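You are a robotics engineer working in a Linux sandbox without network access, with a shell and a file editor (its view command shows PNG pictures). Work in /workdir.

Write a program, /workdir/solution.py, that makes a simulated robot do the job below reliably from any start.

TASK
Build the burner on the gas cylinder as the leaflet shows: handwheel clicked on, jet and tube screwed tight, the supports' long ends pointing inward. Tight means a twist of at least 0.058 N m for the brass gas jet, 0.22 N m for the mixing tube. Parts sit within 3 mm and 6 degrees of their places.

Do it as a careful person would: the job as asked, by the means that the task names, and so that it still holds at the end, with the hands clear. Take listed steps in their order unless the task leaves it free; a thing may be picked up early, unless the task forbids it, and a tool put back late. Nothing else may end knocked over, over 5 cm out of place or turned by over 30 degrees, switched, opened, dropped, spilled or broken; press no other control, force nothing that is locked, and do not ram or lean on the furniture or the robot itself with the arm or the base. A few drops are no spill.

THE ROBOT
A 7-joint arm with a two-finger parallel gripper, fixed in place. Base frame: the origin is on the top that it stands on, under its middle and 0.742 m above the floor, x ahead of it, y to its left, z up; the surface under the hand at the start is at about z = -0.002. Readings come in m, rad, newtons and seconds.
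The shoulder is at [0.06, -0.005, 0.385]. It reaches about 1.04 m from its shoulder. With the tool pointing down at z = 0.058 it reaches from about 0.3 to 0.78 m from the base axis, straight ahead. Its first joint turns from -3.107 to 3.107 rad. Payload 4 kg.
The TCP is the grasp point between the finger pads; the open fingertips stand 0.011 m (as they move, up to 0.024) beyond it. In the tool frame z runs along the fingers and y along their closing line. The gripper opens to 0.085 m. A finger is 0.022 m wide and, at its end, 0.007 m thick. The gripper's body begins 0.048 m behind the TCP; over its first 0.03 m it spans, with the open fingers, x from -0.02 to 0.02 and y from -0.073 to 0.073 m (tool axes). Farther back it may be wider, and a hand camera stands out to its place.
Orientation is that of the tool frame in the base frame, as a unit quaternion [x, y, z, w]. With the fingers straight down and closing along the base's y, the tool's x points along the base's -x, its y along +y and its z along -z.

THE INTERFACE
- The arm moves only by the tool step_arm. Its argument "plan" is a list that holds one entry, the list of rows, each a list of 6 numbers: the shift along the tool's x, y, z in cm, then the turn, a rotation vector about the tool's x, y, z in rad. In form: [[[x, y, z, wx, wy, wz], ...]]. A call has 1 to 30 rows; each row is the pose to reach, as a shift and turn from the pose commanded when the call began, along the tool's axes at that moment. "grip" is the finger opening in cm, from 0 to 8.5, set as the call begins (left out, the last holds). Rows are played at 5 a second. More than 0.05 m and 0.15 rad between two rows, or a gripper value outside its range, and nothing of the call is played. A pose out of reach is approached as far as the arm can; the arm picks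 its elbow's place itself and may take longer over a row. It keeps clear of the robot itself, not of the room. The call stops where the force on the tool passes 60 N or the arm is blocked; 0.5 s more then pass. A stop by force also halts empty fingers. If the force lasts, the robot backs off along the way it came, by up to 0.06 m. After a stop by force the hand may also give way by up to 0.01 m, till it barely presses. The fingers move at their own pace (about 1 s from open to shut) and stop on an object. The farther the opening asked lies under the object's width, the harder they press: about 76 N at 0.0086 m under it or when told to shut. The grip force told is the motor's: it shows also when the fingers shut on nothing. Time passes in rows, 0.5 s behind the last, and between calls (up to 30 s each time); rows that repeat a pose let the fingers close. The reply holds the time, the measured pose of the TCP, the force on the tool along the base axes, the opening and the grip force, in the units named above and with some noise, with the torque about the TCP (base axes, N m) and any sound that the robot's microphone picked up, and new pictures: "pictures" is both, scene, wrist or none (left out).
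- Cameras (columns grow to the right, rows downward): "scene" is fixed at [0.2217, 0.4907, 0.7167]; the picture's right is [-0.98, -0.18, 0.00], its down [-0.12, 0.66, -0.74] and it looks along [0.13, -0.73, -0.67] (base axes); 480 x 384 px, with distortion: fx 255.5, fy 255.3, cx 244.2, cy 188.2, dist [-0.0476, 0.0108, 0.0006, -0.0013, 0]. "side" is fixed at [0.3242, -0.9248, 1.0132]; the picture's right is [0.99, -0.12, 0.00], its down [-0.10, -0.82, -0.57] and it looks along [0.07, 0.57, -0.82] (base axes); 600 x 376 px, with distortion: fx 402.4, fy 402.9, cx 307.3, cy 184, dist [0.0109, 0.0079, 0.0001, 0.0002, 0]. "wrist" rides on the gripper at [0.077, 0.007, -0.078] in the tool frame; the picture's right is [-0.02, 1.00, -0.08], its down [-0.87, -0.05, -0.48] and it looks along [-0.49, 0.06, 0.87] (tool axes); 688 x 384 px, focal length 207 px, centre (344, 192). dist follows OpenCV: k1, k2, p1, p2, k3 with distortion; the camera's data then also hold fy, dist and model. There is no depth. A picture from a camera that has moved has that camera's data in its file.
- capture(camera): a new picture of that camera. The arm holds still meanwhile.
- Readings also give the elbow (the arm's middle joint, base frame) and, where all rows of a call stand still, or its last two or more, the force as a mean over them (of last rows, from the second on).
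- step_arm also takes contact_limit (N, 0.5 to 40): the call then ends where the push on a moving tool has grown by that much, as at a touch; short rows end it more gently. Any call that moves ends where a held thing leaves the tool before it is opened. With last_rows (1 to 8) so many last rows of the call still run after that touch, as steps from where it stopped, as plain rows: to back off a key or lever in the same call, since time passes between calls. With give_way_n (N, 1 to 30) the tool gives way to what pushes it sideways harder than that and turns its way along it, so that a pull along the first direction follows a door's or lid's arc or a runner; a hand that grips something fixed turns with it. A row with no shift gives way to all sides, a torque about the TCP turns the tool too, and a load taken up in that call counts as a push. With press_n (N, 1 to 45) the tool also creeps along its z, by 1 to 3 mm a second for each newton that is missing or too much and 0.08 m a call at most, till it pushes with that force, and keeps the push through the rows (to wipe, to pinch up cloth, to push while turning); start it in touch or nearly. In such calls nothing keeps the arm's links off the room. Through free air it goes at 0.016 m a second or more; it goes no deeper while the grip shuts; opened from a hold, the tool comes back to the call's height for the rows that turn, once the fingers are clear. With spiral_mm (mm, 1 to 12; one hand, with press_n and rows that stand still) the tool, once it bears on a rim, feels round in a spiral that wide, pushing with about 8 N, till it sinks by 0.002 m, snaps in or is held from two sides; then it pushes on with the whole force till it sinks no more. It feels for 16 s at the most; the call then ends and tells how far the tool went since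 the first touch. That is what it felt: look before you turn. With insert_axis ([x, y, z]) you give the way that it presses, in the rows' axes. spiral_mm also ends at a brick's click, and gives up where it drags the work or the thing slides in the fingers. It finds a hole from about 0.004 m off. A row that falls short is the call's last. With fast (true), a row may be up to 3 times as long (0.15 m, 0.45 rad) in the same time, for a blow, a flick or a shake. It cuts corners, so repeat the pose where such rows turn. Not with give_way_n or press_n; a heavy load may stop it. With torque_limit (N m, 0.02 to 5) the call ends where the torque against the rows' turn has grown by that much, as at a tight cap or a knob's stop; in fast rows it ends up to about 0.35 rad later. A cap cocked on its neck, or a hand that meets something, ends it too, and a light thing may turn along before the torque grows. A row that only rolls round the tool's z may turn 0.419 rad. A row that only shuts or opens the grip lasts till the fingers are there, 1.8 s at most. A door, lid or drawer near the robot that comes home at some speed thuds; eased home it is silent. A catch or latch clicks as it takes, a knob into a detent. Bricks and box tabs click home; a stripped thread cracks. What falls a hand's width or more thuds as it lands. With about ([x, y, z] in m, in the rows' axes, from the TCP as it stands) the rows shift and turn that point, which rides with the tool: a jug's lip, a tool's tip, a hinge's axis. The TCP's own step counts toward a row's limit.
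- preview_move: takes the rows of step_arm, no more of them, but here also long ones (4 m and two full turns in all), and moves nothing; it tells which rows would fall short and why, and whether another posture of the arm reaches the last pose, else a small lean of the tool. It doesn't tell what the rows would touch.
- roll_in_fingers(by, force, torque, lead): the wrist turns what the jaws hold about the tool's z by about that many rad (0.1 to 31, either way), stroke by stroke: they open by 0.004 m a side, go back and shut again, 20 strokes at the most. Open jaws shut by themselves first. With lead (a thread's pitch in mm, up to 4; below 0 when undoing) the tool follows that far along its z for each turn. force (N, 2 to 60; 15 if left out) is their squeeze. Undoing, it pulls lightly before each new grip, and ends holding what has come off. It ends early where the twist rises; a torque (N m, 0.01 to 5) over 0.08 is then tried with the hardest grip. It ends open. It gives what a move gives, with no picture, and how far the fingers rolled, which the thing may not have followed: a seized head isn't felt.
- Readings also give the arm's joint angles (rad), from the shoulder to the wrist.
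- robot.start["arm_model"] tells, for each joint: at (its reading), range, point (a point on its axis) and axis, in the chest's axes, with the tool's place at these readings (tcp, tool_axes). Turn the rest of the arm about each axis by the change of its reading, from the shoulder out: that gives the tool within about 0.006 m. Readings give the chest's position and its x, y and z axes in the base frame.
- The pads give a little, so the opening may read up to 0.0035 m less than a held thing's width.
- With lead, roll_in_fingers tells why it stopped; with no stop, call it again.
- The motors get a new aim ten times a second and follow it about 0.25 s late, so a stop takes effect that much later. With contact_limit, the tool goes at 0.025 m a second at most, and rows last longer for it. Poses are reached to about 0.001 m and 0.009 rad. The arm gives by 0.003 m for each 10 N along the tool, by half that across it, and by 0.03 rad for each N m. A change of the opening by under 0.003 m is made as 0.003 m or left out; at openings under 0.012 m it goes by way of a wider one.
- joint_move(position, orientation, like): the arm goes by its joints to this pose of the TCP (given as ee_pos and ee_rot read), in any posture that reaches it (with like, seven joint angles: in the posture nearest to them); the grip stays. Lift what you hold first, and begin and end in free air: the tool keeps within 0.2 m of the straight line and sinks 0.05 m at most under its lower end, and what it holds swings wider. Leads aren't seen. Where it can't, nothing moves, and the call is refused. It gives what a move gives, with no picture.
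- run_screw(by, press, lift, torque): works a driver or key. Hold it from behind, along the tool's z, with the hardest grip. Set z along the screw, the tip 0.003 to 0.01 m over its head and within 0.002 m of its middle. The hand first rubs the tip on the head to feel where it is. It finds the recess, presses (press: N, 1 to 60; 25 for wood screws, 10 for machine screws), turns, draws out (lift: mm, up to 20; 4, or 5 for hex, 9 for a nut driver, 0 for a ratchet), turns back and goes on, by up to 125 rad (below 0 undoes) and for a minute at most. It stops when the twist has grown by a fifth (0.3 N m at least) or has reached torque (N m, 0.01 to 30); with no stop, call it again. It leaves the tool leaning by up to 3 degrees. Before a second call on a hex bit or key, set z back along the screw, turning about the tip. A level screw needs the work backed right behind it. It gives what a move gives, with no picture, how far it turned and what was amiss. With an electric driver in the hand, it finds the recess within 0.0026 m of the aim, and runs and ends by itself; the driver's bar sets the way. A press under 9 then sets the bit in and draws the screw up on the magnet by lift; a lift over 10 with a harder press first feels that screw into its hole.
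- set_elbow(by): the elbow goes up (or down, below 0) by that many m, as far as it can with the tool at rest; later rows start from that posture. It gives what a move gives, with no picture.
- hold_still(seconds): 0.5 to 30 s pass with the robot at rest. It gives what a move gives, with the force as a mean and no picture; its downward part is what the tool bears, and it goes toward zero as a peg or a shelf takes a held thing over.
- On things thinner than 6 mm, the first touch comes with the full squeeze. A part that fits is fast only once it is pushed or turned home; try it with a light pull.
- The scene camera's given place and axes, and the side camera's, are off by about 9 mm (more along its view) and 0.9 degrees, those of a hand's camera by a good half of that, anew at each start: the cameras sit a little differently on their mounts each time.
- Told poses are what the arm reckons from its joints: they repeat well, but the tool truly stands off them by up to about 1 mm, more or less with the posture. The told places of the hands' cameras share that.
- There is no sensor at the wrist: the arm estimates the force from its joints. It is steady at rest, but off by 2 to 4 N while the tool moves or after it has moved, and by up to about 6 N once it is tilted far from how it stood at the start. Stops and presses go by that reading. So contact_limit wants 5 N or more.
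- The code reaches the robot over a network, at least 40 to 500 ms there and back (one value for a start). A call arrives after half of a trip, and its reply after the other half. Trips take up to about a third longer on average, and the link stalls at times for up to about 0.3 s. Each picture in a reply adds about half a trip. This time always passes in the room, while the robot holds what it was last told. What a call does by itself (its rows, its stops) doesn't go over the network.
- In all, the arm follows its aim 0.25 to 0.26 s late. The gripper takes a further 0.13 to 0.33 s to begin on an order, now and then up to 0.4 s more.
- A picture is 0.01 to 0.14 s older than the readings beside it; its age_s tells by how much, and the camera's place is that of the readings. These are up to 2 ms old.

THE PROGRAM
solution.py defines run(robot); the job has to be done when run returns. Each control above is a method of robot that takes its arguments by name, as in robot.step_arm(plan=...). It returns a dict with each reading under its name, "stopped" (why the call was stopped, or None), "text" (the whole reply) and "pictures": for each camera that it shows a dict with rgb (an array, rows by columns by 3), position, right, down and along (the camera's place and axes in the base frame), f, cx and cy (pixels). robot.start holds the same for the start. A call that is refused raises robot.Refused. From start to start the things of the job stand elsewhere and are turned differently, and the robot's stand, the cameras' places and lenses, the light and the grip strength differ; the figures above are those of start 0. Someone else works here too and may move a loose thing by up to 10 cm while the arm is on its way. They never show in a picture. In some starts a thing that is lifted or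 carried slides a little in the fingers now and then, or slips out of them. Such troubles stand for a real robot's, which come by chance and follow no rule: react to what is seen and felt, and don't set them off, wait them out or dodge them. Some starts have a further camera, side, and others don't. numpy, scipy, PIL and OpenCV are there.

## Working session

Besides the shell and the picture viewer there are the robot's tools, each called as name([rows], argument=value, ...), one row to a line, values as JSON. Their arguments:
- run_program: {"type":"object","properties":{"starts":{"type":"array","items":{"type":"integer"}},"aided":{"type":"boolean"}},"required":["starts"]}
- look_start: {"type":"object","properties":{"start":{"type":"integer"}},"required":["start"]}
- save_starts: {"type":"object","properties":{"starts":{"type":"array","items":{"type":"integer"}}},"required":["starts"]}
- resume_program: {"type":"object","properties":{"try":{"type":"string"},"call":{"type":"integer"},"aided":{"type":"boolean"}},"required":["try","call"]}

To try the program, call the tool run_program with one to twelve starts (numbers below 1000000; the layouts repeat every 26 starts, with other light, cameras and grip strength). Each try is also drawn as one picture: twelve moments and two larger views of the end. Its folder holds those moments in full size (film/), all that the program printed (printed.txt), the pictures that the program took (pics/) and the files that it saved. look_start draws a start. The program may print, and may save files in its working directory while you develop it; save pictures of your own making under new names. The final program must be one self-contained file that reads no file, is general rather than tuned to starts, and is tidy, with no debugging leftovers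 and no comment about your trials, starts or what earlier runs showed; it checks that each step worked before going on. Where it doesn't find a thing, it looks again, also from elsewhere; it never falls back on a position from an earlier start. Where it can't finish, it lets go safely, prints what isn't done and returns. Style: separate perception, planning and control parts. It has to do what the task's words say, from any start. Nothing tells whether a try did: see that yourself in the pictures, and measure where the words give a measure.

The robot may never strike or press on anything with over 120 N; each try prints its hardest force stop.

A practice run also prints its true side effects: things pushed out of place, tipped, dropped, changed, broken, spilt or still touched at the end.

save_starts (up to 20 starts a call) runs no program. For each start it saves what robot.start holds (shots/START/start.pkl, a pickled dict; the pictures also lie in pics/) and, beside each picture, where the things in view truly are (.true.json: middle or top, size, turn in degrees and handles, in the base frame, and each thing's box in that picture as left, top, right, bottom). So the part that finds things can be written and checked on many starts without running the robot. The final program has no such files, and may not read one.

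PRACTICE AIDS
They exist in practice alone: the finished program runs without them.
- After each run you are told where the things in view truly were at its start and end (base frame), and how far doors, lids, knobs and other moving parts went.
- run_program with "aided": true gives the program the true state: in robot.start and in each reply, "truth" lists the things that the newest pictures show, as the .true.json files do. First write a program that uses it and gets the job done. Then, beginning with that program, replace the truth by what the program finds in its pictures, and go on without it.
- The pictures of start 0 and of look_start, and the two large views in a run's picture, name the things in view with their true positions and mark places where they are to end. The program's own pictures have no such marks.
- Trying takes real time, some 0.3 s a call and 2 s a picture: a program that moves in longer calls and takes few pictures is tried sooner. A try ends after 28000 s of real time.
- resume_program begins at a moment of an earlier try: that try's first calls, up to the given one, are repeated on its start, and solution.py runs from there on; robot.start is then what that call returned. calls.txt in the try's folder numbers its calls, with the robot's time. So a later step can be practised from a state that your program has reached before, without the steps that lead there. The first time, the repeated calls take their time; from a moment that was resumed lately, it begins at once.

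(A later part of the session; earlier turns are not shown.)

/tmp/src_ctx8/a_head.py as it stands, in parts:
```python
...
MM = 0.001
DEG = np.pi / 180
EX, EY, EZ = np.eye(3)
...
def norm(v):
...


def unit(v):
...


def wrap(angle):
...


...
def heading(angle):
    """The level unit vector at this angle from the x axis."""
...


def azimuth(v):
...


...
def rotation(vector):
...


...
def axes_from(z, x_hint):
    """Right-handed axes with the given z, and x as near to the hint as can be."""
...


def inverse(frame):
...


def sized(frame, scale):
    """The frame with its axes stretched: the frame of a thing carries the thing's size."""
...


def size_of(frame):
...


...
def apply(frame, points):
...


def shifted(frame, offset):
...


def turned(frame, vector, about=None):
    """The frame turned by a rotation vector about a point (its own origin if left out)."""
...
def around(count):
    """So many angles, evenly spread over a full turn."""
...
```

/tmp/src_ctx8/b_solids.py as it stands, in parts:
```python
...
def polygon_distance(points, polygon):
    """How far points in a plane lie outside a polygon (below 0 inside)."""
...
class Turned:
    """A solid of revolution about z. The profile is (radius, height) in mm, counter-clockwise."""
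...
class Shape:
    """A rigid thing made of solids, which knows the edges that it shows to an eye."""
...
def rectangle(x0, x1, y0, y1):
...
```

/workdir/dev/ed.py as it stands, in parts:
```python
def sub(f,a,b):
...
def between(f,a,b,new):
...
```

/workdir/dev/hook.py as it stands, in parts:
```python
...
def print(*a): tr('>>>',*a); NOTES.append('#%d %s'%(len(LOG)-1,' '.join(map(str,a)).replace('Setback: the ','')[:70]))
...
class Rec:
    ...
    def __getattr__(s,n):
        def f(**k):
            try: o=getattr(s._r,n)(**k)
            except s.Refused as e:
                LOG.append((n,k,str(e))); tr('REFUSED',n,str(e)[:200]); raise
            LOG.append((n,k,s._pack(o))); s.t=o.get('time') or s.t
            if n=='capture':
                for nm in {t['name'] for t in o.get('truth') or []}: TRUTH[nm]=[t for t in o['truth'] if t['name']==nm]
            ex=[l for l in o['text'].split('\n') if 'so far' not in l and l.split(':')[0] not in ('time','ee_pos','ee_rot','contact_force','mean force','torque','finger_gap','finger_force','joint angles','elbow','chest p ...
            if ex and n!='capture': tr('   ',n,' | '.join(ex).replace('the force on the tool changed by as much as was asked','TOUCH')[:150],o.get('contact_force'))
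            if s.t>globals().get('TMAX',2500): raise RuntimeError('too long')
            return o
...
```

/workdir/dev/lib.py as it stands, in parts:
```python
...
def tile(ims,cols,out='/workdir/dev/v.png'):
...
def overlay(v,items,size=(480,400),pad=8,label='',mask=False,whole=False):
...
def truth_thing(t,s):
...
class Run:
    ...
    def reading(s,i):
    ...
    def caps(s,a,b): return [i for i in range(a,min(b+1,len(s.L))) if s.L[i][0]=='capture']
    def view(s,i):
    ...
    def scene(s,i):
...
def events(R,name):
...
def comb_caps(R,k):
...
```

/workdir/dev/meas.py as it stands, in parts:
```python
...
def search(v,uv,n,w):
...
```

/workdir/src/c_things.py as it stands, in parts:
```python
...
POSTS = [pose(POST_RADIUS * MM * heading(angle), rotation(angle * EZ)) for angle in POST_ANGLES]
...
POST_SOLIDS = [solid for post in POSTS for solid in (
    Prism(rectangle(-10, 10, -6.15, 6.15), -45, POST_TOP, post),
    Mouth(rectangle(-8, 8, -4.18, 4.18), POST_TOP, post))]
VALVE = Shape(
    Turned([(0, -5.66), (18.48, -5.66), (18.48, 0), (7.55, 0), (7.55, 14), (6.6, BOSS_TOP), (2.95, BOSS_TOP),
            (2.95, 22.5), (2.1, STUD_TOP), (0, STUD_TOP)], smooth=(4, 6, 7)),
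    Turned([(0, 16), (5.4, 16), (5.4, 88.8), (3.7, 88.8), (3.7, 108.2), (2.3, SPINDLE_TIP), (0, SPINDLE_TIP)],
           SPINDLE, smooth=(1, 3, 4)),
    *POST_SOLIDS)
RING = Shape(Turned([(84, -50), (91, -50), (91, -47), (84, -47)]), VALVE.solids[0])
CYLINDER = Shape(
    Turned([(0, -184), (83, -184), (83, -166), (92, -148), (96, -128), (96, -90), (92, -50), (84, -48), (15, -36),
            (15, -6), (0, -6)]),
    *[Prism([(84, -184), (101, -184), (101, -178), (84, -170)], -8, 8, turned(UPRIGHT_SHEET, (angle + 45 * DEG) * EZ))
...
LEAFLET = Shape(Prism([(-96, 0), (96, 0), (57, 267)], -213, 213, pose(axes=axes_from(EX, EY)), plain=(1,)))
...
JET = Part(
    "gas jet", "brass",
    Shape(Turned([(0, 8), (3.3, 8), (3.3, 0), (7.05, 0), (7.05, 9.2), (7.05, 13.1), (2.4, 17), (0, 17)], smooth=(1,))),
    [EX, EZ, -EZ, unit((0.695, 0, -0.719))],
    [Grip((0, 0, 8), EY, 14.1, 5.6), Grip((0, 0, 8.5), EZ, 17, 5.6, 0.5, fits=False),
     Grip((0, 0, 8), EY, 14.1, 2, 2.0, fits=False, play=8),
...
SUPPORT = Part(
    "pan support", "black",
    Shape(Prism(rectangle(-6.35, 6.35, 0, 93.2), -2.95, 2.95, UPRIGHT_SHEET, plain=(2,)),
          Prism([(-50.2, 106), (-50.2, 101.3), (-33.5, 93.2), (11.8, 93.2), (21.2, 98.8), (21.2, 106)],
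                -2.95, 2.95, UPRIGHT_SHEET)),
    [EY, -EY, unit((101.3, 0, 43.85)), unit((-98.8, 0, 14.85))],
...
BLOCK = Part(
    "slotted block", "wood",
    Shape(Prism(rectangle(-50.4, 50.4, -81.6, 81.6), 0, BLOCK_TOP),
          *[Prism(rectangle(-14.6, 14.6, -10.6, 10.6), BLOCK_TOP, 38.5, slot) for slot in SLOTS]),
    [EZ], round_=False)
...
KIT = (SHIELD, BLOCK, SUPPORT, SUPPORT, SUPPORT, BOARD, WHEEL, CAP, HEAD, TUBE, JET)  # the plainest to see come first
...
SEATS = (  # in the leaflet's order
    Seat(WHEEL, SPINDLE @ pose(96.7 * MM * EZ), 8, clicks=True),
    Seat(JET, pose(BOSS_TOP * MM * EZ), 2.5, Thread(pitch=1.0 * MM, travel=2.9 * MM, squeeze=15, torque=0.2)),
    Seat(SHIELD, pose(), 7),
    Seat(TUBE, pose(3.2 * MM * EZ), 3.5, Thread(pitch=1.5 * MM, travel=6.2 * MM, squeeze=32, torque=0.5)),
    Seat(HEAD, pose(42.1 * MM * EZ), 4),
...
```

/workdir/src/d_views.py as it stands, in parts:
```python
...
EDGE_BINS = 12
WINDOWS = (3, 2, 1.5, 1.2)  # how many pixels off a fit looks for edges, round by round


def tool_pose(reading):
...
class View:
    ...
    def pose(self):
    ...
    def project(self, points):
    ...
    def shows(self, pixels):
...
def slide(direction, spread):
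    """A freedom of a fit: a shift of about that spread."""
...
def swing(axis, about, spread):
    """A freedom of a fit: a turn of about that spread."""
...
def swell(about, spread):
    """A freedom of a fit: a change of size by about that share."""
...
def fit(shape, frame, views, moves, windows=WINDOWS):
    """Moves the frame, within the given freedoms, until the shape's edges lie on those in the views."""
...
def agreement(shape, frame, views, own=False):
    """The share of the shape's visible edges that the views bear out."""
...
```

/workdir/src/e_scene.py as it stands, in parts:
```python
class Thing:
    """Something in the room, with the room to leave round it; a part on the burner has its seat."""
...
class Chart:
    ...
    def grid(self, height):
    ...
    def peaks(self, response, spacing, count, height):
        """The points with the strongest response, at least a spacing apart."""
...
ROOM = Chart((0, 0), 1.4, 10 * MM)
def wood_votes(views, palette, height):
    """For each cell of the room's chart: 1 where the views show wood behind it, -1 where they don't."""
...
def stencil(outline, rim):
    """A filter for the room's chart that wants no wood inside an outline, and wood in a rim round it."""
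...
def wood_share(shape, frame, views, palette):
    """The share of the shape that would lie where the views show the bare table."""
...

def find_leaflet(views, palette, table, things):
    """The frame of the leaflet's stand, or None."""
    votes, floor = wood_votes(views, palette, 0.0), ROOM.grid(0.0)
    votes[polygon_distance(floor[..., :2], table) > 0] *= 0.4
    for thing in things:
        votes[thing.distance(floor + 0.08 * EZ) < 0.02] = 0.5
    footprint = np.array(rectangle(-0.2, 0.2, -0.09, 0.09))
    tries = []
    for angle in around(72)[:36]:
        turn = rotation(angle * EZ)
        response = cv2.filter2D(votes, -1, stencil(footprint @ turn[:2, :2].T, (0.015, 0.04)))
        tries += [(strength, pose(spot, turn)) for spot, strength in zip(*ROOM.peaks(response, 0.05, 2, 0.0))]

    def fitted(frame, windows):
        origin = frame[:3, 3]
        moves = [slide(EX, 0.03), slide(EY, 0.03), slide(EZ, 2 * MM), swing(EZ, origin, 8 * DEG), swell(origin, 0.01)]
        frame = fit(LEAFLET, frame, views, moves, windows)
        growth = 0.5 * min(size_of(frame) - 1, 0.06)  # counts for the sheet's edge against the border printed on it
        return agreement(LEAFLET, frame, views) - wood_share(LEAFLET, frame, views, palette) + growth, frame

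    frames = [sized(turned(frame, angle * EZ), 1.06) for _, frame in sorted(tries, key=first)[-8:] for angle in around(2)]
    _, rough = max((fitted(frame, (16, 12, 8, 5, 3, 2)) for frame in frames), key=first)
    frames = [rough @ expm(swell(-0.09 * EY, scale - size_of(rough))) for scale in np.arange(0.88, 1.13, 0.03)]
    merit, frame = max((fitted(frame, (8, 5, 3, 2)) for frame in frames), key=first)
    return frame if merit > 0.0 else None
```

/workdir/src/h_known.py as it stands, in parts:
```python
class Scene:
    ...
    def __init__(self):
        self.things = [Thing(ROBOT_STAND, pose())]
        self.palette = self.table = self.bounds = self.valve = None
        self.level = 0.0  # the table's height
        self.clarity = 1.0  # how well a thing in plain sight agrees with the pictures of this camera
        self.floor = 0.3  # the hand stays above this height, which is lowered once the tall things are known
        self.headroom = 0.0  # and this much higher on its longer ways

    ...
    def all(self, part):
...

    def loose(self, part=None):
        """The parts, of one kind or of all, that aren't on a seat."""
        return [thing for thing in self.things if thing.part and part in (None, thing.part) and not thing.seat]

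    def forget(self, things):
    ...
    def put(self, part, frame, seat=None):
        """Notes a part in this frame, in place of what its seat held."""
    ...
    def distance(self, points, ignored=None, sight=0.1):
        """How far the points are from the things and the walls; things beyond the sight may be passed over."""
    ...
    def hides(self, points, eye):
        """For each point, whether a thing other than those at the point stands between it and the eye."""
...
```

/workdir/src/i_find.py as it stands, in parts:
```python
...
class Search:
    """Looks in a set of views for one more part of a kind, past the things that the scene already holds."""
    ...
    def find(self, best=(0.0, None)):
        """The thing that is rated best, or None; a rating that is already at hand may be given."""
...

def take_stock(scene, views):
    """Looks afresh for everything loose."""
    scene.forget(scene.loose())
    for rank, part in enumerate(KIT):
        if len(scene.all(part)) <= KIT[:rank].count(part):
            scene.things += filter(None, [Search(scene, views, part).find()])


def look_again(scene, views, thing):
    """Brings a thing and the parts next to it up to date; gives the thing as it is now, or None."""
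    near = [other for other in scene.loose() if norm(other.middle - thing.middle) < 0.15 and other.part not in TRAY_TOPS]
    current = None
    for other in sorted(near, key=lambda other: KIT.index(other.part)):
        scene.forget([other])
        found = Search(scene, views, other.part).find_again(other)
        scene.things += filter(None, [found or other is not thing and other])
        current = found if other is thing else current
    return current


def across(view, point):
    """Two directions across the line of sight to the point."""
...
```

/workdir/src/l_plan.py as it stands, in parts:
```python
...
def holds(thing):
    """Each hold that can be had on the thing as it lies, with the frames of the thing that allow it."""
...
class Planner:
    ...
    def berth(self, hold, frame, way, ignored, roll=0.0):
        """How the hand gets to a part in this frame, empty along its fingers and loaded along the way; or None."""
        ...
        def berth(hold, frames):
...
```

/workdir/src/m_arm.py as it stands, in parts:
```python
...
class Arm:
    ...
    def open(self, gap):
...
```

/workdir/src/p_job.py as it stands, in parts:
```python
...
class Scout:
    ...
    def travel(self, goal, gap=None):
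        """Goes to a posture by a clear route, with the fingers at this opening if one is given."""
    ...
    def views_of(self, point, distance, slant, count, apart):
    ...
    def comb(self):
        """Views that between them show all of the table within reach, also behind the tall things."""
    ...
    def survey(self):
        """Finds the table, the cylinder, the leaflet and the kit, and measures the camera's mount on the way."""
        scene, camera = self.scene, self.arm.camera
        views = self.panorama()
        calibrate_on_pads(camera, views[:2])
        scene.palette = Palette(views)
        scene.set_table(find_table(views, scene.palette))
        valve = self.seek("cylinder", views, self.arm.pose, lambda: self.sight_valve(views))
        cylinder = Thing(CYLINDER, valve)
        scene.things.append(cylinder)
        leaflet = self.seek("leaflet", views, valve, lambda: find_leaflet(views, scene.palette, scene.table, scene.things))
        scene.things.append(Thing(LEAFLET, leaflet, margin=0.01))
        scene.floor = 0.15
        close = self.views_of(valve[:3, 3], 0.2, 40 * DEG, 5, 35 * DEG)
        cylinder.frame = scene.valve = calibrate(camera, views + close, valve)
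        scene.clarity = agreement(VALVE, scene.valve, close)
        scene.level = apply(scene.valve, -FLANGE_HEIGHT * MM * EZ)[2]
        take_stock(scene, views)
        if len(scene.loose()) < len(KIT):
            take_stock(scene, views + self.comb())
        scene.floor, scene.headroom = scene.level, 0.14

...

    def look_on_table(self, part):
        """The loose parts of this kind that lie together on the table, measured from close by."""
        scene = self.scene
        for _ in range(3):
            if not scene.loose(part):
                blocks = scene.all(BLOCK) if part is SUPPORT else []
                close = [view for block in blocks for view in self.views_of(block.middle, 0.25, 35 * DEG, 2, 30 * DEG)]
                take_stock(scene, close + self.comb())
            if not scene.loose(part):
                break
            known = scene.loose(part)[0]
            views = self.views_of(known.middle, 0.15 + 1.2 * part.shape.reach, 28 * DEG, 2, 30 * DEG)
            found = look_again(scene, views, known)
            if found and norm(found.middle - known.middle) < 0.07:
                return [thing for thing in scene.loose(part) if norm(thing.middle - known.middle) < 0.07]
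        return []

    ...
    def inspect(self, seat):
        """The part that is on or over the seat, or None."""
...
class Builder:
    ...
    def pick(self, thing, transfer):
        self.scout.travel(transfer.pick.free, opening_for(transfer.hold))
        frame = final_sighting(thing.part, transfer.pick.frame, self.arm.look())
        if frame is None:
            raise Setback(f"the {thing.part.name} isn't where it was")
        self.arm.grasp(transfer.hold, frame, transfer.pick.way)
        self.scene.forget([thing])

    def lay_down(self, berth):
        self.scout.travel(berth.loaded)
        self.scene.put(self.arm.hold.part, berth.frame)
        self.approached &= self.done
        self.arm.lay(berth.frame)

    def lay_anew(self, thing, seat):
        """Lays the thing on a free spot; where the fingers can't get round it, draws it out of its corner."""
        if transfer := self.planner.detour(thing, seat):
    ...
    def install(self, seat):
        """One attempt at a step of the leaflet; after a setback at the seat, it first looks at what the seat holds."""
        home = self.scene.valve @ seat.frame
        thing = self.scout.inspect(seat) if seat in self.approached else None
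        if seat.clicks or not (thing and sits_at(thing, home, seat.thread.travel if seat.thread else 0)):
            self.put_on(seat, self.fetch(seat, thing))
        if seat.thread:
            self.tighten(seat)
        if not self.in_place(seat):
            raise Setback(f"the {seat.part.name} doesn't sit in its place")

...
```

View /workdir/dev/v.png

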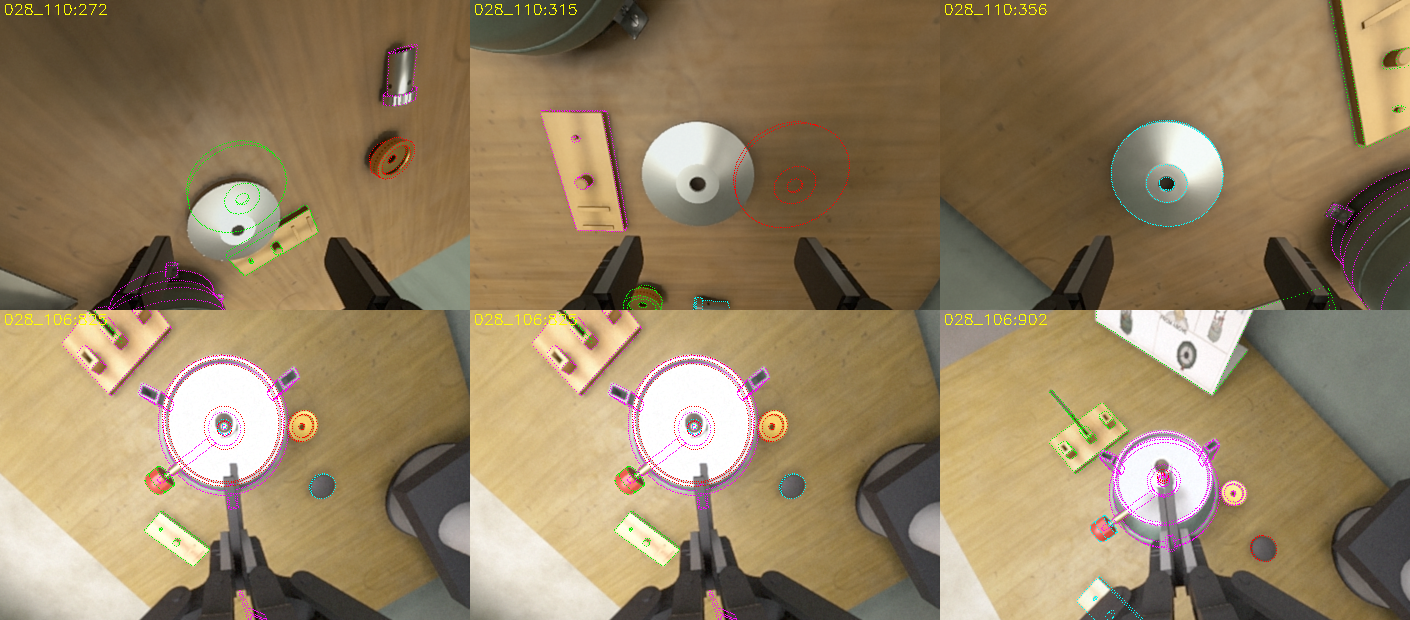

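```bash
cd /workdir/dev && cat > /tmp/a.py <<'E'
from lib import *
R=Run('028_106'); sc=R.scene(820)
print('valve',sc.valve[:3,3],size_of(sc.valve))
for s in SEATS[6:]: print((sc.valve@s.frame)[:3,3], azimuth((sc.valve@s.frame)[:3,0])/DEG)
for k in (816,825,893,902):
    v=R.view(R.caps(0,k)[-1])
    for t in v.truth:
        if ('support' in t['name'] and t['centre'][2]>.15) or k==816 and t['name'] in('wind shield','mixing tube','brass gas jet'): print(k,t['name'],t['centre'],t['yaw'],t['tilt'])
    n,f,r=R.S['hand',k]; print('  est foot',(v.tool@r)[:3,3],'z',unit((v.tool@r)[:3,2]))
for k in range(817,824): o=R.reading(k); print(k,R.L[k][0],np.round(o['ee_pos'],4),o['contact_force'],o['finger_gap'])
ims=[]
post=sc.valve@POSTS[0]; P=Shape(*POST_SOLIDS[:2])
for k in R.caps(0,1241):
    o=R.L[k][2]['pictures']['wrist']; d=norm(np.array(o['position'])-post[:3,3])
    if d<.2 and (k<40 or k>770):
        v=R.view(k)
        if v.shows(v.project(post[None,:3,3]))[0]: ims.append(overlay(v,[(P,sc.valve)],(280,240),label=str(k)))
print(len(ims)); tile(ims[:3]+ims[3:][-7:],5)
E
PYTHONPATH=. python /tmp/a.py
```

```text
Traceback (most recent call last):
  File "/tmp/a.py", line 1, in <module>
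    from lib import *
  File "/workdir/dev/lib.py", line 2, in <module>
    for _f in sorted(glob.glob('/workdir/src/*.py')): exec(compile(open(_f).read(),_f,'exec'))
                                                      ~~~~^^^^^^^^^^^^^^^^^^^^^^^^^^^^^^^^^^^^
  File "/workdir/src/a_head.py", line 14, in <module>
    import cv2
ModuleNotFoundError: No module named 'cv2'
```

View /workdir/dev/v.png

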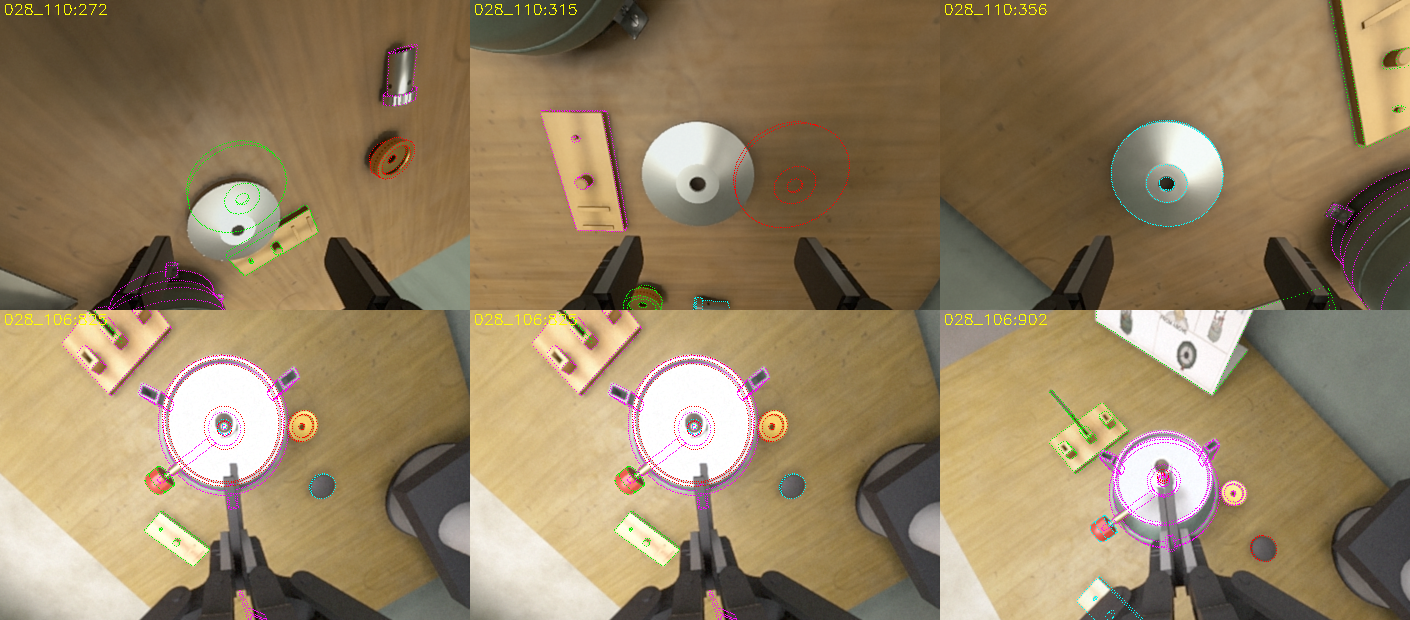

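```bash
cd /workdir/dev && cp /tmp/a.py q.py && python q.py
```

```text
valve [ 0.309 -0.411  0.178] 1.0105419645454712
[ 0.356 -0.338  0.163] 57.10823502292163
[ 0.224 -0.406  0.163] 177.10823502292163
[ 0.349 -0.487  0.163] -62.89176497707837
816 wind shield [0.309, -0.411, 0.19] -65.0 0
816 pan support [0.351, -0.352, 0.268] 57.0 1
816 pan support [0.346, -0.351, 0.217] 57.0 3
816 brass gas jet [0.31, -0.411, 0.202] 116.0 0
816 mixing tube [0.31, -0.411, 0.213] 121.0 0
  est foot [ 0.359 -0.341  0.214] z [-0.017  0.012  1.   ]
825 pan support [0.351, -0.352, 0.263] 57.0 2
825 pan support [0.346, -0.351, 0.218] 57.0 3
  est foot [ 0.359 -0.341  0.21 ] z [-0.014  0.016  1.   ]
893 pan support [0.344, -0.351, 0.267] 57.0 2
893 pan support [0.349, -0.353, 0.217] 57.0 3
  est foot [ 0.353 -0.339  0.213] z [0.011 0.001 1.   ]
902 pan support [0.345, -0.349, 0.265] 57.0 1
902 pan support [0.349, -0.353, 0.217] 57.0 3
  est foot [ 0.353 -0.337  0.211] z [ 0.004 -0.003  1.   ]
817 step_arm [ 0.359 -0.338  0.307] [6.0, -3.0, 3.8] 0.006
818 step_arm [ 0.359 -0.338  0.305] [8.0, -3.4, 5.3] 0.006
819 step_arm [ 0.358 -0.338  0.305] [12.3, -7.6, 3.1] 0.0065
820 step_arm [ 0.358 -0.338  0.305] [13.2, -7.3, 3.5] 0.0065
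821 step_arm [ 0.359 -0.338  0.3  ] [0.9, 1.2, -0.7] 0.006
822 step_arm [ 0.357 -0.345  0.297] [0.9, 1.2, 7.2] 0.006
823 step_arm [ 0.357 -0.345  0.297] [1.0, 1.1, 7.2] 0.006
4
```

```bash
cd /workdir/dev && cat > t71.py <<'E'
import glob,re,collections,os,sys
C=collections.defaultdict(list)
for d in sorted(glob.glob('/workdir/runs/0*')):
    b=os.path.basename(d)
    if b[:3]<(sys.argv[1] if len(sys.argv)>1 else '023') or not os.path.exists(d+'/trace.txt'): continue
    L=open(d+'/trace.txt').read().split('\n')
    for i,l in enumerate(L):
        m=re.search(r'^#(\d+) .* pick (.*) grip (\d+) cost .* tilts \[(\d+), (\d+)\]',l)
        if not m: continue
        out='ok'
        for x in L[i+1:]:
            if '>>>' in x:
                out='inj' if 'INJ' in x else 'lost' if 'in the fingers' in x else 'shut' if 'shut to' in x else 'met' if 'met some' in x else 'gone' if 'where it was' in x else 'home' if 'go home' in x else x.split('>>>')[1][10:40]; break
            if re.search(r' (look_again|insert True|take_stock)',x): break
        C[m[2],int(m[3])].append((out,b.replace('_start','_'),m[1],m[4],m[5]))
for k in sorted(C):
    ok=[r for r in C[k] if r[0] in('ok','inj')]
    print(k,'ok',len(ok),' '.join('%s/%s'%r[3:] for r in ok) if len(ok)<12 else '','BAD',' '.join('%s@%s:%s(%s/%s)'%r for r in C[k] if r not in ok))
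E
python t71.py
```

```text
('burner cap', 0) ok 35  BAD lost@023_57:263(0/0) lost@025_99:384(9/9) home@027_106:725(27/27)
('burner head', 0) ok 37  BAD lost@023_66:206(0/0) gone@027_109:563(0/0) lost@028_110:738(18/18)
('burner head', 1) ok 3 36/54 63/27 63/27 BAD 
('gas jet', 0) ok 45  BAD home@023_70:104(45/45) gone@025_81:69(45/45) lost@025_97:88(45/45) lost@025_97:188(16/27) lost@025_97:207(18/0) lost@025_97:228(6/18) lost@025_99:89(36/54) lost@025_99:134(9/9) lost@026_67:68(27/27) lost@027_105:175(36/54) gone@027_107:185(54/36) lost@027_108:391(38/36)
('gas jet', 1) ok 11 45/0 30/0 42/3 18/3 15/0 15/0 12/3 15/0 15/0 12/3 15/0 BAD gone@023_70:76(42/12) gone@028_108:341(15/0)
('gas jet', 2) ok 0  BAD shut@028_108:515(15/0) shut@028_108:625(27/0)
('gas jet', 4) ok 1 9/9 BAD 
('gas jet', 5) ok 2 27/16 45/45 BAD lost@026_66:73(27/16)
('handwheel', 0) ok 48  BAD lost@026_101:38(0/0)
('handwheel', 1) ok 1 6/6 BAD 
('mixing tube', 0) ok 59  BAD gone@025_94:174(49/45) gone@025_99:298(31/63) lost@026_101:184(14/14) gone@026_103:191(4/4) lost@027_105:299(5/5) lost@027_107:384(49/45)
('mixing tube', 1) ok 7 10/10 51/7 18/5 13/13 4/4 16/4 45/4 BAD 
('mixing tube', 2) ok 0  BAD met@027_107:511(5/5)
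('mixing tube', 4) ok 1 6/6 BAD gone@025_95:171(6/6)
('pan support', 0) ok 99  BAD home@023_64:304(15/18) lost@023_64:345(22/0) lost@023_64:422(15/18) lost@023_66:338(13/18) the robot refused a move: it f@023_66:383(37/36) the robot refused a move: it f@023_66:396(42/27) the robot refused a move: it f@023_66:409(55/18) the robot refused a move: it f@023_66:423(46/27) the robot refused a move: it f@023_66:436(37/36) the robot refused a move: it f@023_66:449(55/18) the robot refused a move: it f@023_66:461(54/18) the robot refused a move: it f@023_66:473(37/36) lost@023_67:285(3/0) lost@023_67:299(3/0) lost@023_67:364(45/27) lost@023_67:379(46/27) the robot refused a move: it f@025_81:274(3/0) the robot refused a move: it f@025_81:287(3/0) the robot refused a move: it f@025_81:302(3/0) lost@026_101:368(6/9) home@027_105:627(3/0) lost@027_106:821(6/9) home@028_106:805(6/9) the arm stopped on its way: No@028_106:852(40/27) home@028_106:881(31/36) shut@028_108:1248(11/0)
('pan support', 1) ok 1 45/45 BAD gone@027_109:1123(50/45) gone@027_109:1177(47/54)
('pan support', 2) ok 22  BAD met@027_105:699(9/9) lost@027_105:859(9/9) lost@027_107:622(9/9) gone@027_107:645(18/18) lost@027_107:756(45/45) lost@028_106:957(18/18) lost@028_106:1148(45/45) met@028_108:1390(27/63) met@028_108:1402(36/54) met@028_108:1422(45/45)
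('pan support', 3) ok 0  BAD shut@028_110:1285(54/36)
('pan support', 4) ok 8 9/9 9/9 18/18 9/9 18/18 45/50 45/50 36/36 BAD met@027_105:709(0/0) gone@027_106:1295(20/20)
('pan support', 5) ok 0  BAD lost@028_106:1020(37/54)
('pan support', 8) ok 1 0/0 BAD 
('pan support', 9) ok 1 54/54 BAD 
('pan support', 15) ok 0  BAD shut@028_110:1249(51/54)
('wind shield', 0) ok 45  BAD lost@023_64:131(0/0) lost@024_64:30(0/0) lost@027_106:364(16/18)
('wind shield', 1) ok 5 64/41 64/45 64/45 55/50 55/50 BAD gone@027_106:355(54/54) lost@027_107:280(47/59) lost@027_107:319(47/59) gone@027_109:328(64/45) lost@028_110:272(43/59) lost@028_110:315(55/50) shut@028_110:356(64/41)
```

```bash
cd /workdir/dev && cat > t72.py <<'E'
from lib import *
for d in sorted(glob.glob('/workdir/runs/0'+sys.argv[1]+'*')):
    b=os.path.basename(d)
    if sys.argv[2] not in open(d+'/trace.txt').read(): continue
    R=Run(b)
    for k,l in events(R,sys.argv[2]):
        g=next((i for i in range(k,min(k+14,len(R.L))) if R.L[i][1].get('grip')==0.0),None)
        if g is None: continue
        t0=R.reading(g)['time']; s=''
        for i in range(g,min(g+9,len(R.L))):
            o=R.reading(i)
            if R.L[i][1].get('grip'): break
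            s+=' %s%.0f:%.1f'%(R.L[i][0][0],o['time']-t0,o['finger_gap']*1000)
            if o['finger_gap']<.002: break
        print(b.replace('_start','_'),k,l.split('tilts')[1].strip(),'sz %.3f'%size_of(R.S[R.keys[0]]['valve']),'T' if R.reading(g-1)['stopped'] or R.reading(g-2)['stopped'] else '-','F%.0f'%R.reading(g)['finger_force'],s)
E
python t72.py 2[78] "pick wind shield grip 1"; python t72.py 2[78] "pick pan support grip [25]" | grep ":0\.[0-9]\|:-0"; grep -h -i "dropped" ../runs/02[5-8]*/*.txt -l | head; ls ../runs/028_start110
```

```text
027_104 387 [64, 45] sz 1.000 - F50  s0:55.7 s3:55.7 j14:55.7 s16:55.7 s18:55.7
027_106 433 [64, 45] sz 1.011 - F79  s0:55.9 s3:55.9 j5:55.9 j14:55.2 s17:55.2 s18:55.2
027_107 280 [47, 59] sz 1.025 - F81  s0:56.2 s3:56.2 j7:37.2 h9:0.0
027_107 319 [47, 59] sz 1.025 - F82  s0:56.2 s2:45.2 h4:0.0
027_107 332 [55, 50] sz 1.025 - F82  s0:57.4 s3:57.4 j12:56.6 j16:56.6 s18:56.6 s20:56.6
028_109 674 [55, 50] sz 1.034 - F86  s0:57.2 s3:57.2 j13:57.2 s15:57.2 s17:57.2
028_110 272 [43, 59] sz 0.964 - F37  s0:52.9 s3:52.9 j6:19.9 h8:0.0
028_110 315 [55, 50] sz 0.964 - F36  s0:54.0 s2:54.0 j6:21.3 h8:0.0
028_110 356 [64, 41] sz 0.964 - F27  s0:0.0
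../runs/027_start104/printed.txt
../runs/027_start104/trace.txt
../runs/027_start105/printed.txt
../runs/027_start105/trace.txt
../runs/027_start106/printed.txt
../runs/027_start106/trace.txt
../runs/027_start107/printed.txt
../runs/027_start107/trace.txt
../runs/027_start108/printed.txt
../runs/027_start108/trace.txt
calls.txt
film
film.png
log.pkl
pics
printed.txt
solution.py
states.pkl
trace.txt
```

```bash
cd /workdir/dev && cat > q.py <<'E'
from lib import *
ims=[]
for d,a,b in (('028_108',388,636),('028_109',191,613)):
    R=Run(d); sc=R.scene(a); last=None; c=[]
    for k in R.caps(a,b):
        o=R.L[k][2]
        for t in o.get('truth') or []:
            if t['name']=='brass gas jet':
                th=truth_thing(t,size_of(sc.valve)); p=apply(inverse(sc.valve),th.middle)/MM
                if last is None or norm(p-last)>2: print(d,k,'r %.1f z %.1f az %.0f'%(norm(p[:2]),p[2],azimuth(p)/DEG),'tilt',t['tilt'],'axis az-radial %.0f'%(wrap(azimuth(th.frame[:3,2])-azimuth(th.middle-sc.valve[:3,3]))/DEG)); last=p
                c.append((norm(np.array(o['pictures']['wrist']['position'])-th.middle),k,th))
    for _,k,th in sorted(c,key=first)[:8:2]:
        v=R.view(k); ims.append(overlay(v,[(JET.shape,th.frame)],(340,300),pad=45,label=f'{d}:{k}'))
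tile(ims,4)
E
python q.py
```

```text
028_108 391 r 70.3 z -47.5 az 117 tilt 61 axis az-radial 31
028_108 527 r 72.5 z -48.5 az 115 tilt 96 axis az-radial -4
028_109 194 r 73.8 z -47.5 az 92 tilt 56 axis az-radial 174
```

View /workdir/dev/v.png

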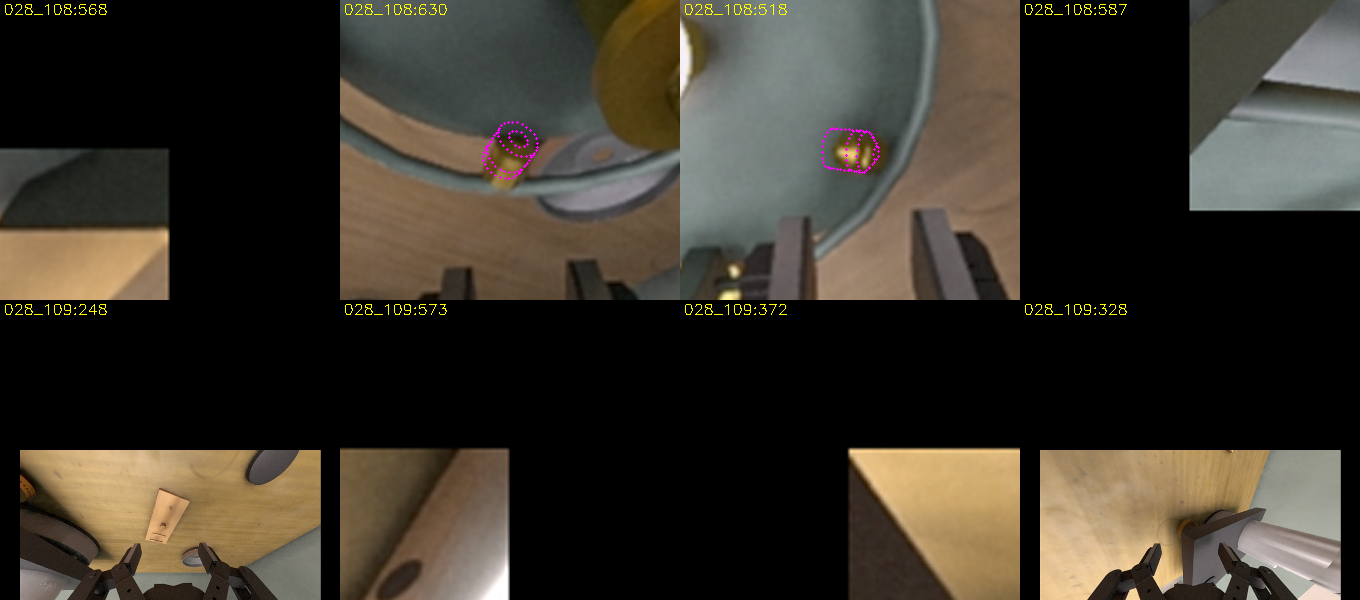

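```bash
cd /workdir/dev && cat > t73.py <<'E'
from lib import *
class Ell:
    def __init__(s,R,H,z0): s.S=np.array([R,R,H])*MM; s.c=z0*MM*EZ
    def edges(s,eye,spacing):
        e=(eye-s.c)/s.S; d=norm(e); A=axes_from(e,EX); a=around(200); r=np.sqrt(1-1/d**2)
        P=(e/d**2+r*(np.outer(np.cos(a),A[:,0])+np.outer(np.sin(a),A[:,1])))*s.S+s.c; D=unit((-np.outer(np.sin(a),A[:,0])+np.outer(np.cos(a),A[:,1]))*s.S)
        ok=(P[:,2]>s.c[2])&~VALVE.hides(P,eye); return P[ok],D[ok]
ims=[]
for d in ('028_108','028_109','025_80'):
    R=Run(d); sc=R.scene(R.keys[0]); ks=R.caps(0,R.keys[0]); V=[R.view(k) for k in ks if norm(np.array(R.L[k][2]['pictures']['wrist']['position'])-sc.valve[:3,3])<.3][:8]
    res=[]
    for Rr in (93,94,95,96,97):
        for z0 in range(-110,-75,5):
            for top in range(-48,-30,2):
                res.append((agreement(Ell(Rr,top-z0,z0),sc.valve,V),Rr,z0,top))
    res.sort(reverse=True); print(d,len(V),[(round(float(r[0]),2),*r[1:]) for r in res[:6]])
    rr=[]
    for r0 in np.arange(85,90,.5):
        for z in np.arange(-53,-45,.5):
            for t in (2,2.5,3):
                sh=Shape(Turned([(r0-t,z-.1),(r0+t,z-.1),(r0+t,z+.5),(r0-t,z+.5)],smooth=(0,1))); rr.append((agreement(sh,sc.valve,V[:3]),r0,z,t))
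    print(np.array(sorted(rr,reverse=True)[:3]).round(2).tolist())
    _,Rr,z0,top=res[0]
    for v in V[1:3]: ims.append(overlay(v,[(Ell(Rr,top-z0,z0),sc.valve),(RING,sc.valve)],(460,380)))
tile(ims,3)
E
python t73.py
```

```text
028_108 5 [(0.64, 97, -100, -32), (0.64, 96, -95, -36), (0.62, 96, -90, -44), (0.62, 97, -100, -34), (0.61, 97, -95, -38), (0.61, 96, -90, -42)]
[[0.56, 85.5, -49.5, 2.0], [0.55, 85.5, -49.0, 2.0], [0.54, 85.0, -49.0, 2.0]]
028_109 8 [(0.66, 97, -100, -32), (0.66, 96, -95, -36), (0.63, 97, -100, -34), (0.63, 97, -95, -38), (0.62, 96, -90, -44), (0.61, 97, -95, -40)]
[[0.58, 85.5, -48.5, 2.0], [0.57, 85.0, -48.0, 2.0], [0.56, 85.5, -48.0, 2.0]]
025_80 6 [(0.62, 97, -100, -32), (0.61, 97, -100, -34), (0.59, 96, -95, -36), (0.57, 97, -95, -40), (0.57, 97, -95, -38), (0.56, 96, -95, -38)]
[[0.52, 85.0, -48.5, 2.0], [0.51, 85.0, -48.0, 2.0], [0.5, 85.0, -49.0, 2.0]]
```

View /workdir/dev/v.png

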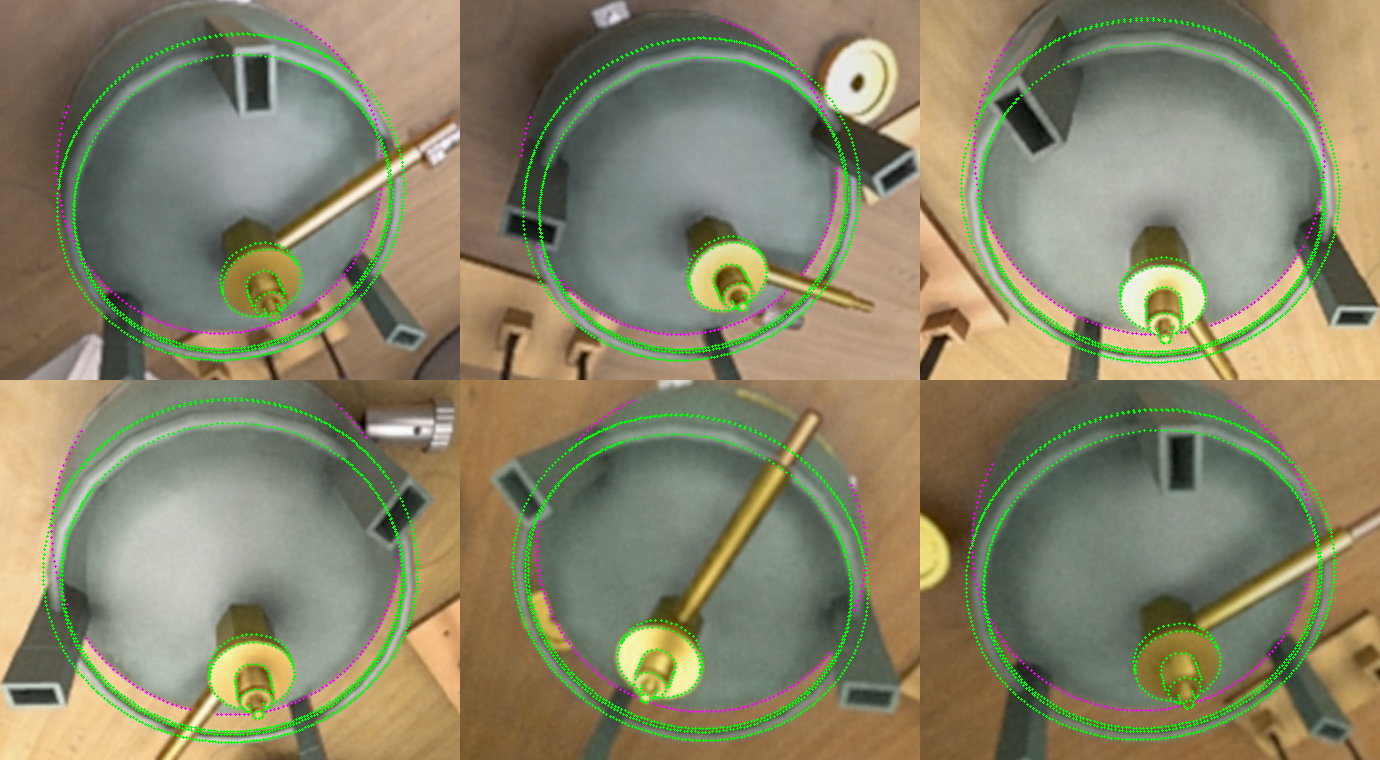

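```bash
cd /workdir/dev && cp -r ../src /tmp/src_ctx9 && python - <<'E'
from ed import *
sub('src/c_things.py','''(96, -90), (92, -50), (84, -48), (15, -36),
            (15, -6), (0, -6)]),''','''(96, -90), (88, -46), (83, -46), (81, -63),
            (65, -51.4), (45, -42.8), (15, -36), (15, -6), (0, -6)]),''')
# seats: look after a loss near the seat
sub('src/p_job.py','''        self.approached &= self.done
''','')
sub('src/p_job.py','''        self.scout.travel(berth.loaded)
        self.approached.add(seat)
        hold = self.arm.hold
''','''        try:
            self.scout.travel(berth.loaded)
        finally:
            if norm((self.arm.pose - berth.frame)[:2, 3]) < 0.12:
                self.approached.add(seat)
        hold = self.arm.hold
''')
sub('src/p_job.py','''        """One attempt at a step of the leaflet; after a setback at the seat, it first looks at what the seat holds."""
        home = self.scene.valve @ seat.frame
        thing = self.scout.inspect(seat) if seat in self.approached else None
''','''        """One attempt at a step of the leaflet; if a part was left or lost at the seat, it first looks there."""
        home = self.scene.valve @ seat.frame
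        elsewhere = [thing for thing in self.scene.all(seat.part) if thing.seat is not seat]
        may_be_there = seat in self.approached and len(elsewhere) < KIT.count(seat.part)
        thing = self.scout.inspect(seat) if may_be_there else None
''')
sub('src/p_job.py','''        self.scene.forget([thing])
        self.scene.put(thing.part, shifted(thing.frame, berth.way))
''','''        self.scene.forget([thing])
''')
# stock
sub('src/i_find.py','''def take_stock(scene, views):
    """Looks afresh for everything loose."""
    scene.forget(scene.loose())
    for rank, part in enumerate(KIT):
        if len(scene.all(part)) <= KIT[:rank].count(part):
            scene.things += filter(None, [Search(scene, views, part).find()])
''','''def find_missing(scene, views, parts=KIT):
    for part in parts:
        if scene.lacks(part):
            scene.things += filter(None, [Search(scene, views, part).find()])


def take_stock(scene, views):
    """Looks afresh for everything loose."""
    scene.forget(scene.loose())
    find_missing(scene, views)
''')
sub('src/i_find.py','''        current = found if other is thing else current
    return current
''','''        current = found if other is thing else current
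    if current:
        find_missing(scene, views, [thing.part])
    return current
''')
sub('src/h_known.py','''    def loose(self, part=None):''','''    def lacks(self, part):
        return len(self.all(part)) < KIT.count(part)

    def loose(self, part=None):''')
sub('src/h_known.py','self.palette = self.table = self.bounds = self.valve = None','self.palette = self.table = self.bounds = self.valve = self.leaflet = None')
between('src/e_scene.py','def find_leaflet(',None,'''def fit_leaflet(frame, views, palette, windows=(8, 5, 3, 2)):
    """The merit and the frame of the leaflet's stand, fitted from this frame."""
    origin = frame[:3, 3]
    moves = [slide(EX, 0.03), slide(EY, 0.03), slide(EZ, 2 * MM), swing(EZ, origin, 8 * DEG), swell(origin, 0.01)]
    frame = fit(LEAFLET, frame, views, moves, windows)
    growth = 0.5 * min(size_of(frame) - 1, 0.06)  # counts for the sheet's edge against the border printed on it
    return agreement(LEAFLET, frame, views) - wood_share(LEAFLET, frame, views, palette) + growth, frame


def find_leaflet(views, palette, table, things):
    """The frame of the leaflet's stand, or None."""
    votes, floor = wood_votes(views, palette, 0.0), ROOM.grid(0.0)
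    votes[polygon_distance(floor[..., :2], table) > 0] *= 0.4
    for thing in things:
        votes[thing.distance(floor + 0.08 * EZ) < 0.02] = 0.5
    footprint = np.array(rectangle(-0.2, 0.2, -0.09, 0.09))
    tries = []
    for angle in around(72)[:36]:
        turn = rotation(angle * EZ)
        response = cv2.filter2D(votes, -1, stencil(footprint @ turn[:2, :2].T, (0.015, 0.04)))
        tries += [(strength, pose(spot, turn)) for spot, strength in zip(*ROOM.peaks(response, 0.05, 2, 0.0))]
    frames = [sized(turned(frame, angle * EZ), 1.06) for _, frame in sorted(tries, key=first)[-8:] for angle in around(2)]
    _, rough = max((fit_leaflet(frame, views, palette, WIDE_WINDOWS) for frame in frames), key=first)
    frames = [rough @ expm(swell(-0.09 * EY, scale - size_of(rough))) for scale in np.arange(0.88, 1.13, 0.03)]
    merit, frame = max((fit_leaflet(frame, views, palette) for frame in frames), key=first)
    return frame if merit > 0.0 else None


def find_leaflet_again(frame, views, palette):
    """The frame of the leaflet's stand, which may have been nudged out of the given one."""
    stayed = fit_leaflet(frame, views, palette, (2,))[0]
    starts = [frame] + [shifted(frame, 0.04 * heading(angle)) for angle in around(6)]
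    merit, nudged = max((fit_leaflet(start, views, palette, WIDE_WINDOWS) for start in starts), key=first)
    return nudged if merit > stayed + 0.1 else frame
''')
sub('src/d_views.py','''round by round
''','''round by round
WIDE_WINDOWS = (16, 12, 8, 5, 3, 2)
''')
sub('src/p_job.py','''        scene.things.append(Thing(LEAFLET, leaflet, margin=0.01))
''','''        scene.leaflet = Thing(LEAFLET, leaflet, margin=0.01)
        scene.things.append(scene.leaflet)
''')
between('src/p_job.py','    def look_on_table(self, part):','            if not scene.loose(part):\n                break','''    def search_table(self, part):
        """Takes stock anew for a missing part, which may have knocked other things on its way."""
        scene = self.scene
        blocks = scene.all(BLOCK) if part is SUPPORT else []
        views = [view for block in blocks for view in self.views_of(block.middle, 0.25, 35 * DEG, 2, 30 * DEG)]
        views += self.comb()
        scene.leaflet.frame = find_leaflet_again(scene.leaflet.frame, views, scene.palette)
        take_stock(scene, views)

    def look_on_table(self, part):
        """The loose parts of this kind that lie together on the table, measured from close by."""
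        scene = self.scene
        for attempt in range(3):
            if not scene.loose(part) or scene.lacks(part) and not attempt:
                self.search_table(part)
''')
E
cat > t74.py <<'E'
from lib import *
for d in sys.argv[1:]:
    R=Run(d)
    for k,l in events(R,'take_stock')[1:][-2:]:
        ks=comb_caps(R,k)
        if len(ks)<5 or k<R.keys[0]: continue
        V=[R.view(i) for i in ks]; sc=R.scene(k); old=sc.things[2].frame; t=time.time(); new=find_leaflet_again(old,V,sc.palette)
        T=[x for v in V for x in v.truth if x['name']=='leaflet']
        e=lambda F:'%s %.0f'%(((apply(F,LEAFLET.middle)-T[0]['centre'])/MM).round(),wrap(azimuth(F[:3,0])-T[0]['yaw']*DEG)/DEG)
        print(d,k,len(V),'old',e(old),'new',e(new) if new is not old else 'same','%.2f'%size_of(new),'t%.0f'%(time.time()-t))
E
./b2.sh t74.py 028_110 028_106 028_108 028_109 027_105 027_107 026_101 025_99
```

```text
                       ~~~~~~~~~~~~~~~~~~~~~~~~~~~~~~~~~~~~~~~~~~~~~~~~~~~~~~~~~~~~~~~~~~~~~~~~~~~~~~~~^^^
                       ~~~~~~~~~~~~~~~~~~~~~~~~~~~~~~~~~~~~~~~~~~~~~~~~~~~~~~~~~~~~~~~~~~~~~~~~~~~~~~~~^^^
    R=Run(d)
    R=Run(d)
    d=os.path.basename(glob.glob(f'/workdir/runs/{d.replace("_","_start") if "start" not in d else d}')[0])
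    d=os.path.basename(glob.glob(f'/workdir/runs/{d.replace("_","_start") if "start" not in d else d}')[0])
  File "/workdir/dev/lib.py", line 72, in __init__
  File "/workdir/dev/lib.py", line 72, in __init__
  File "/workdir/dev/t74.py", line 3, in <module>
  File "/workdir/dev/t74.py", line 3, in <module>
IndexError: list index out of range
IndexError: list index out of range
Traceback (most recent call last):
Traceback (most recent call last):
```

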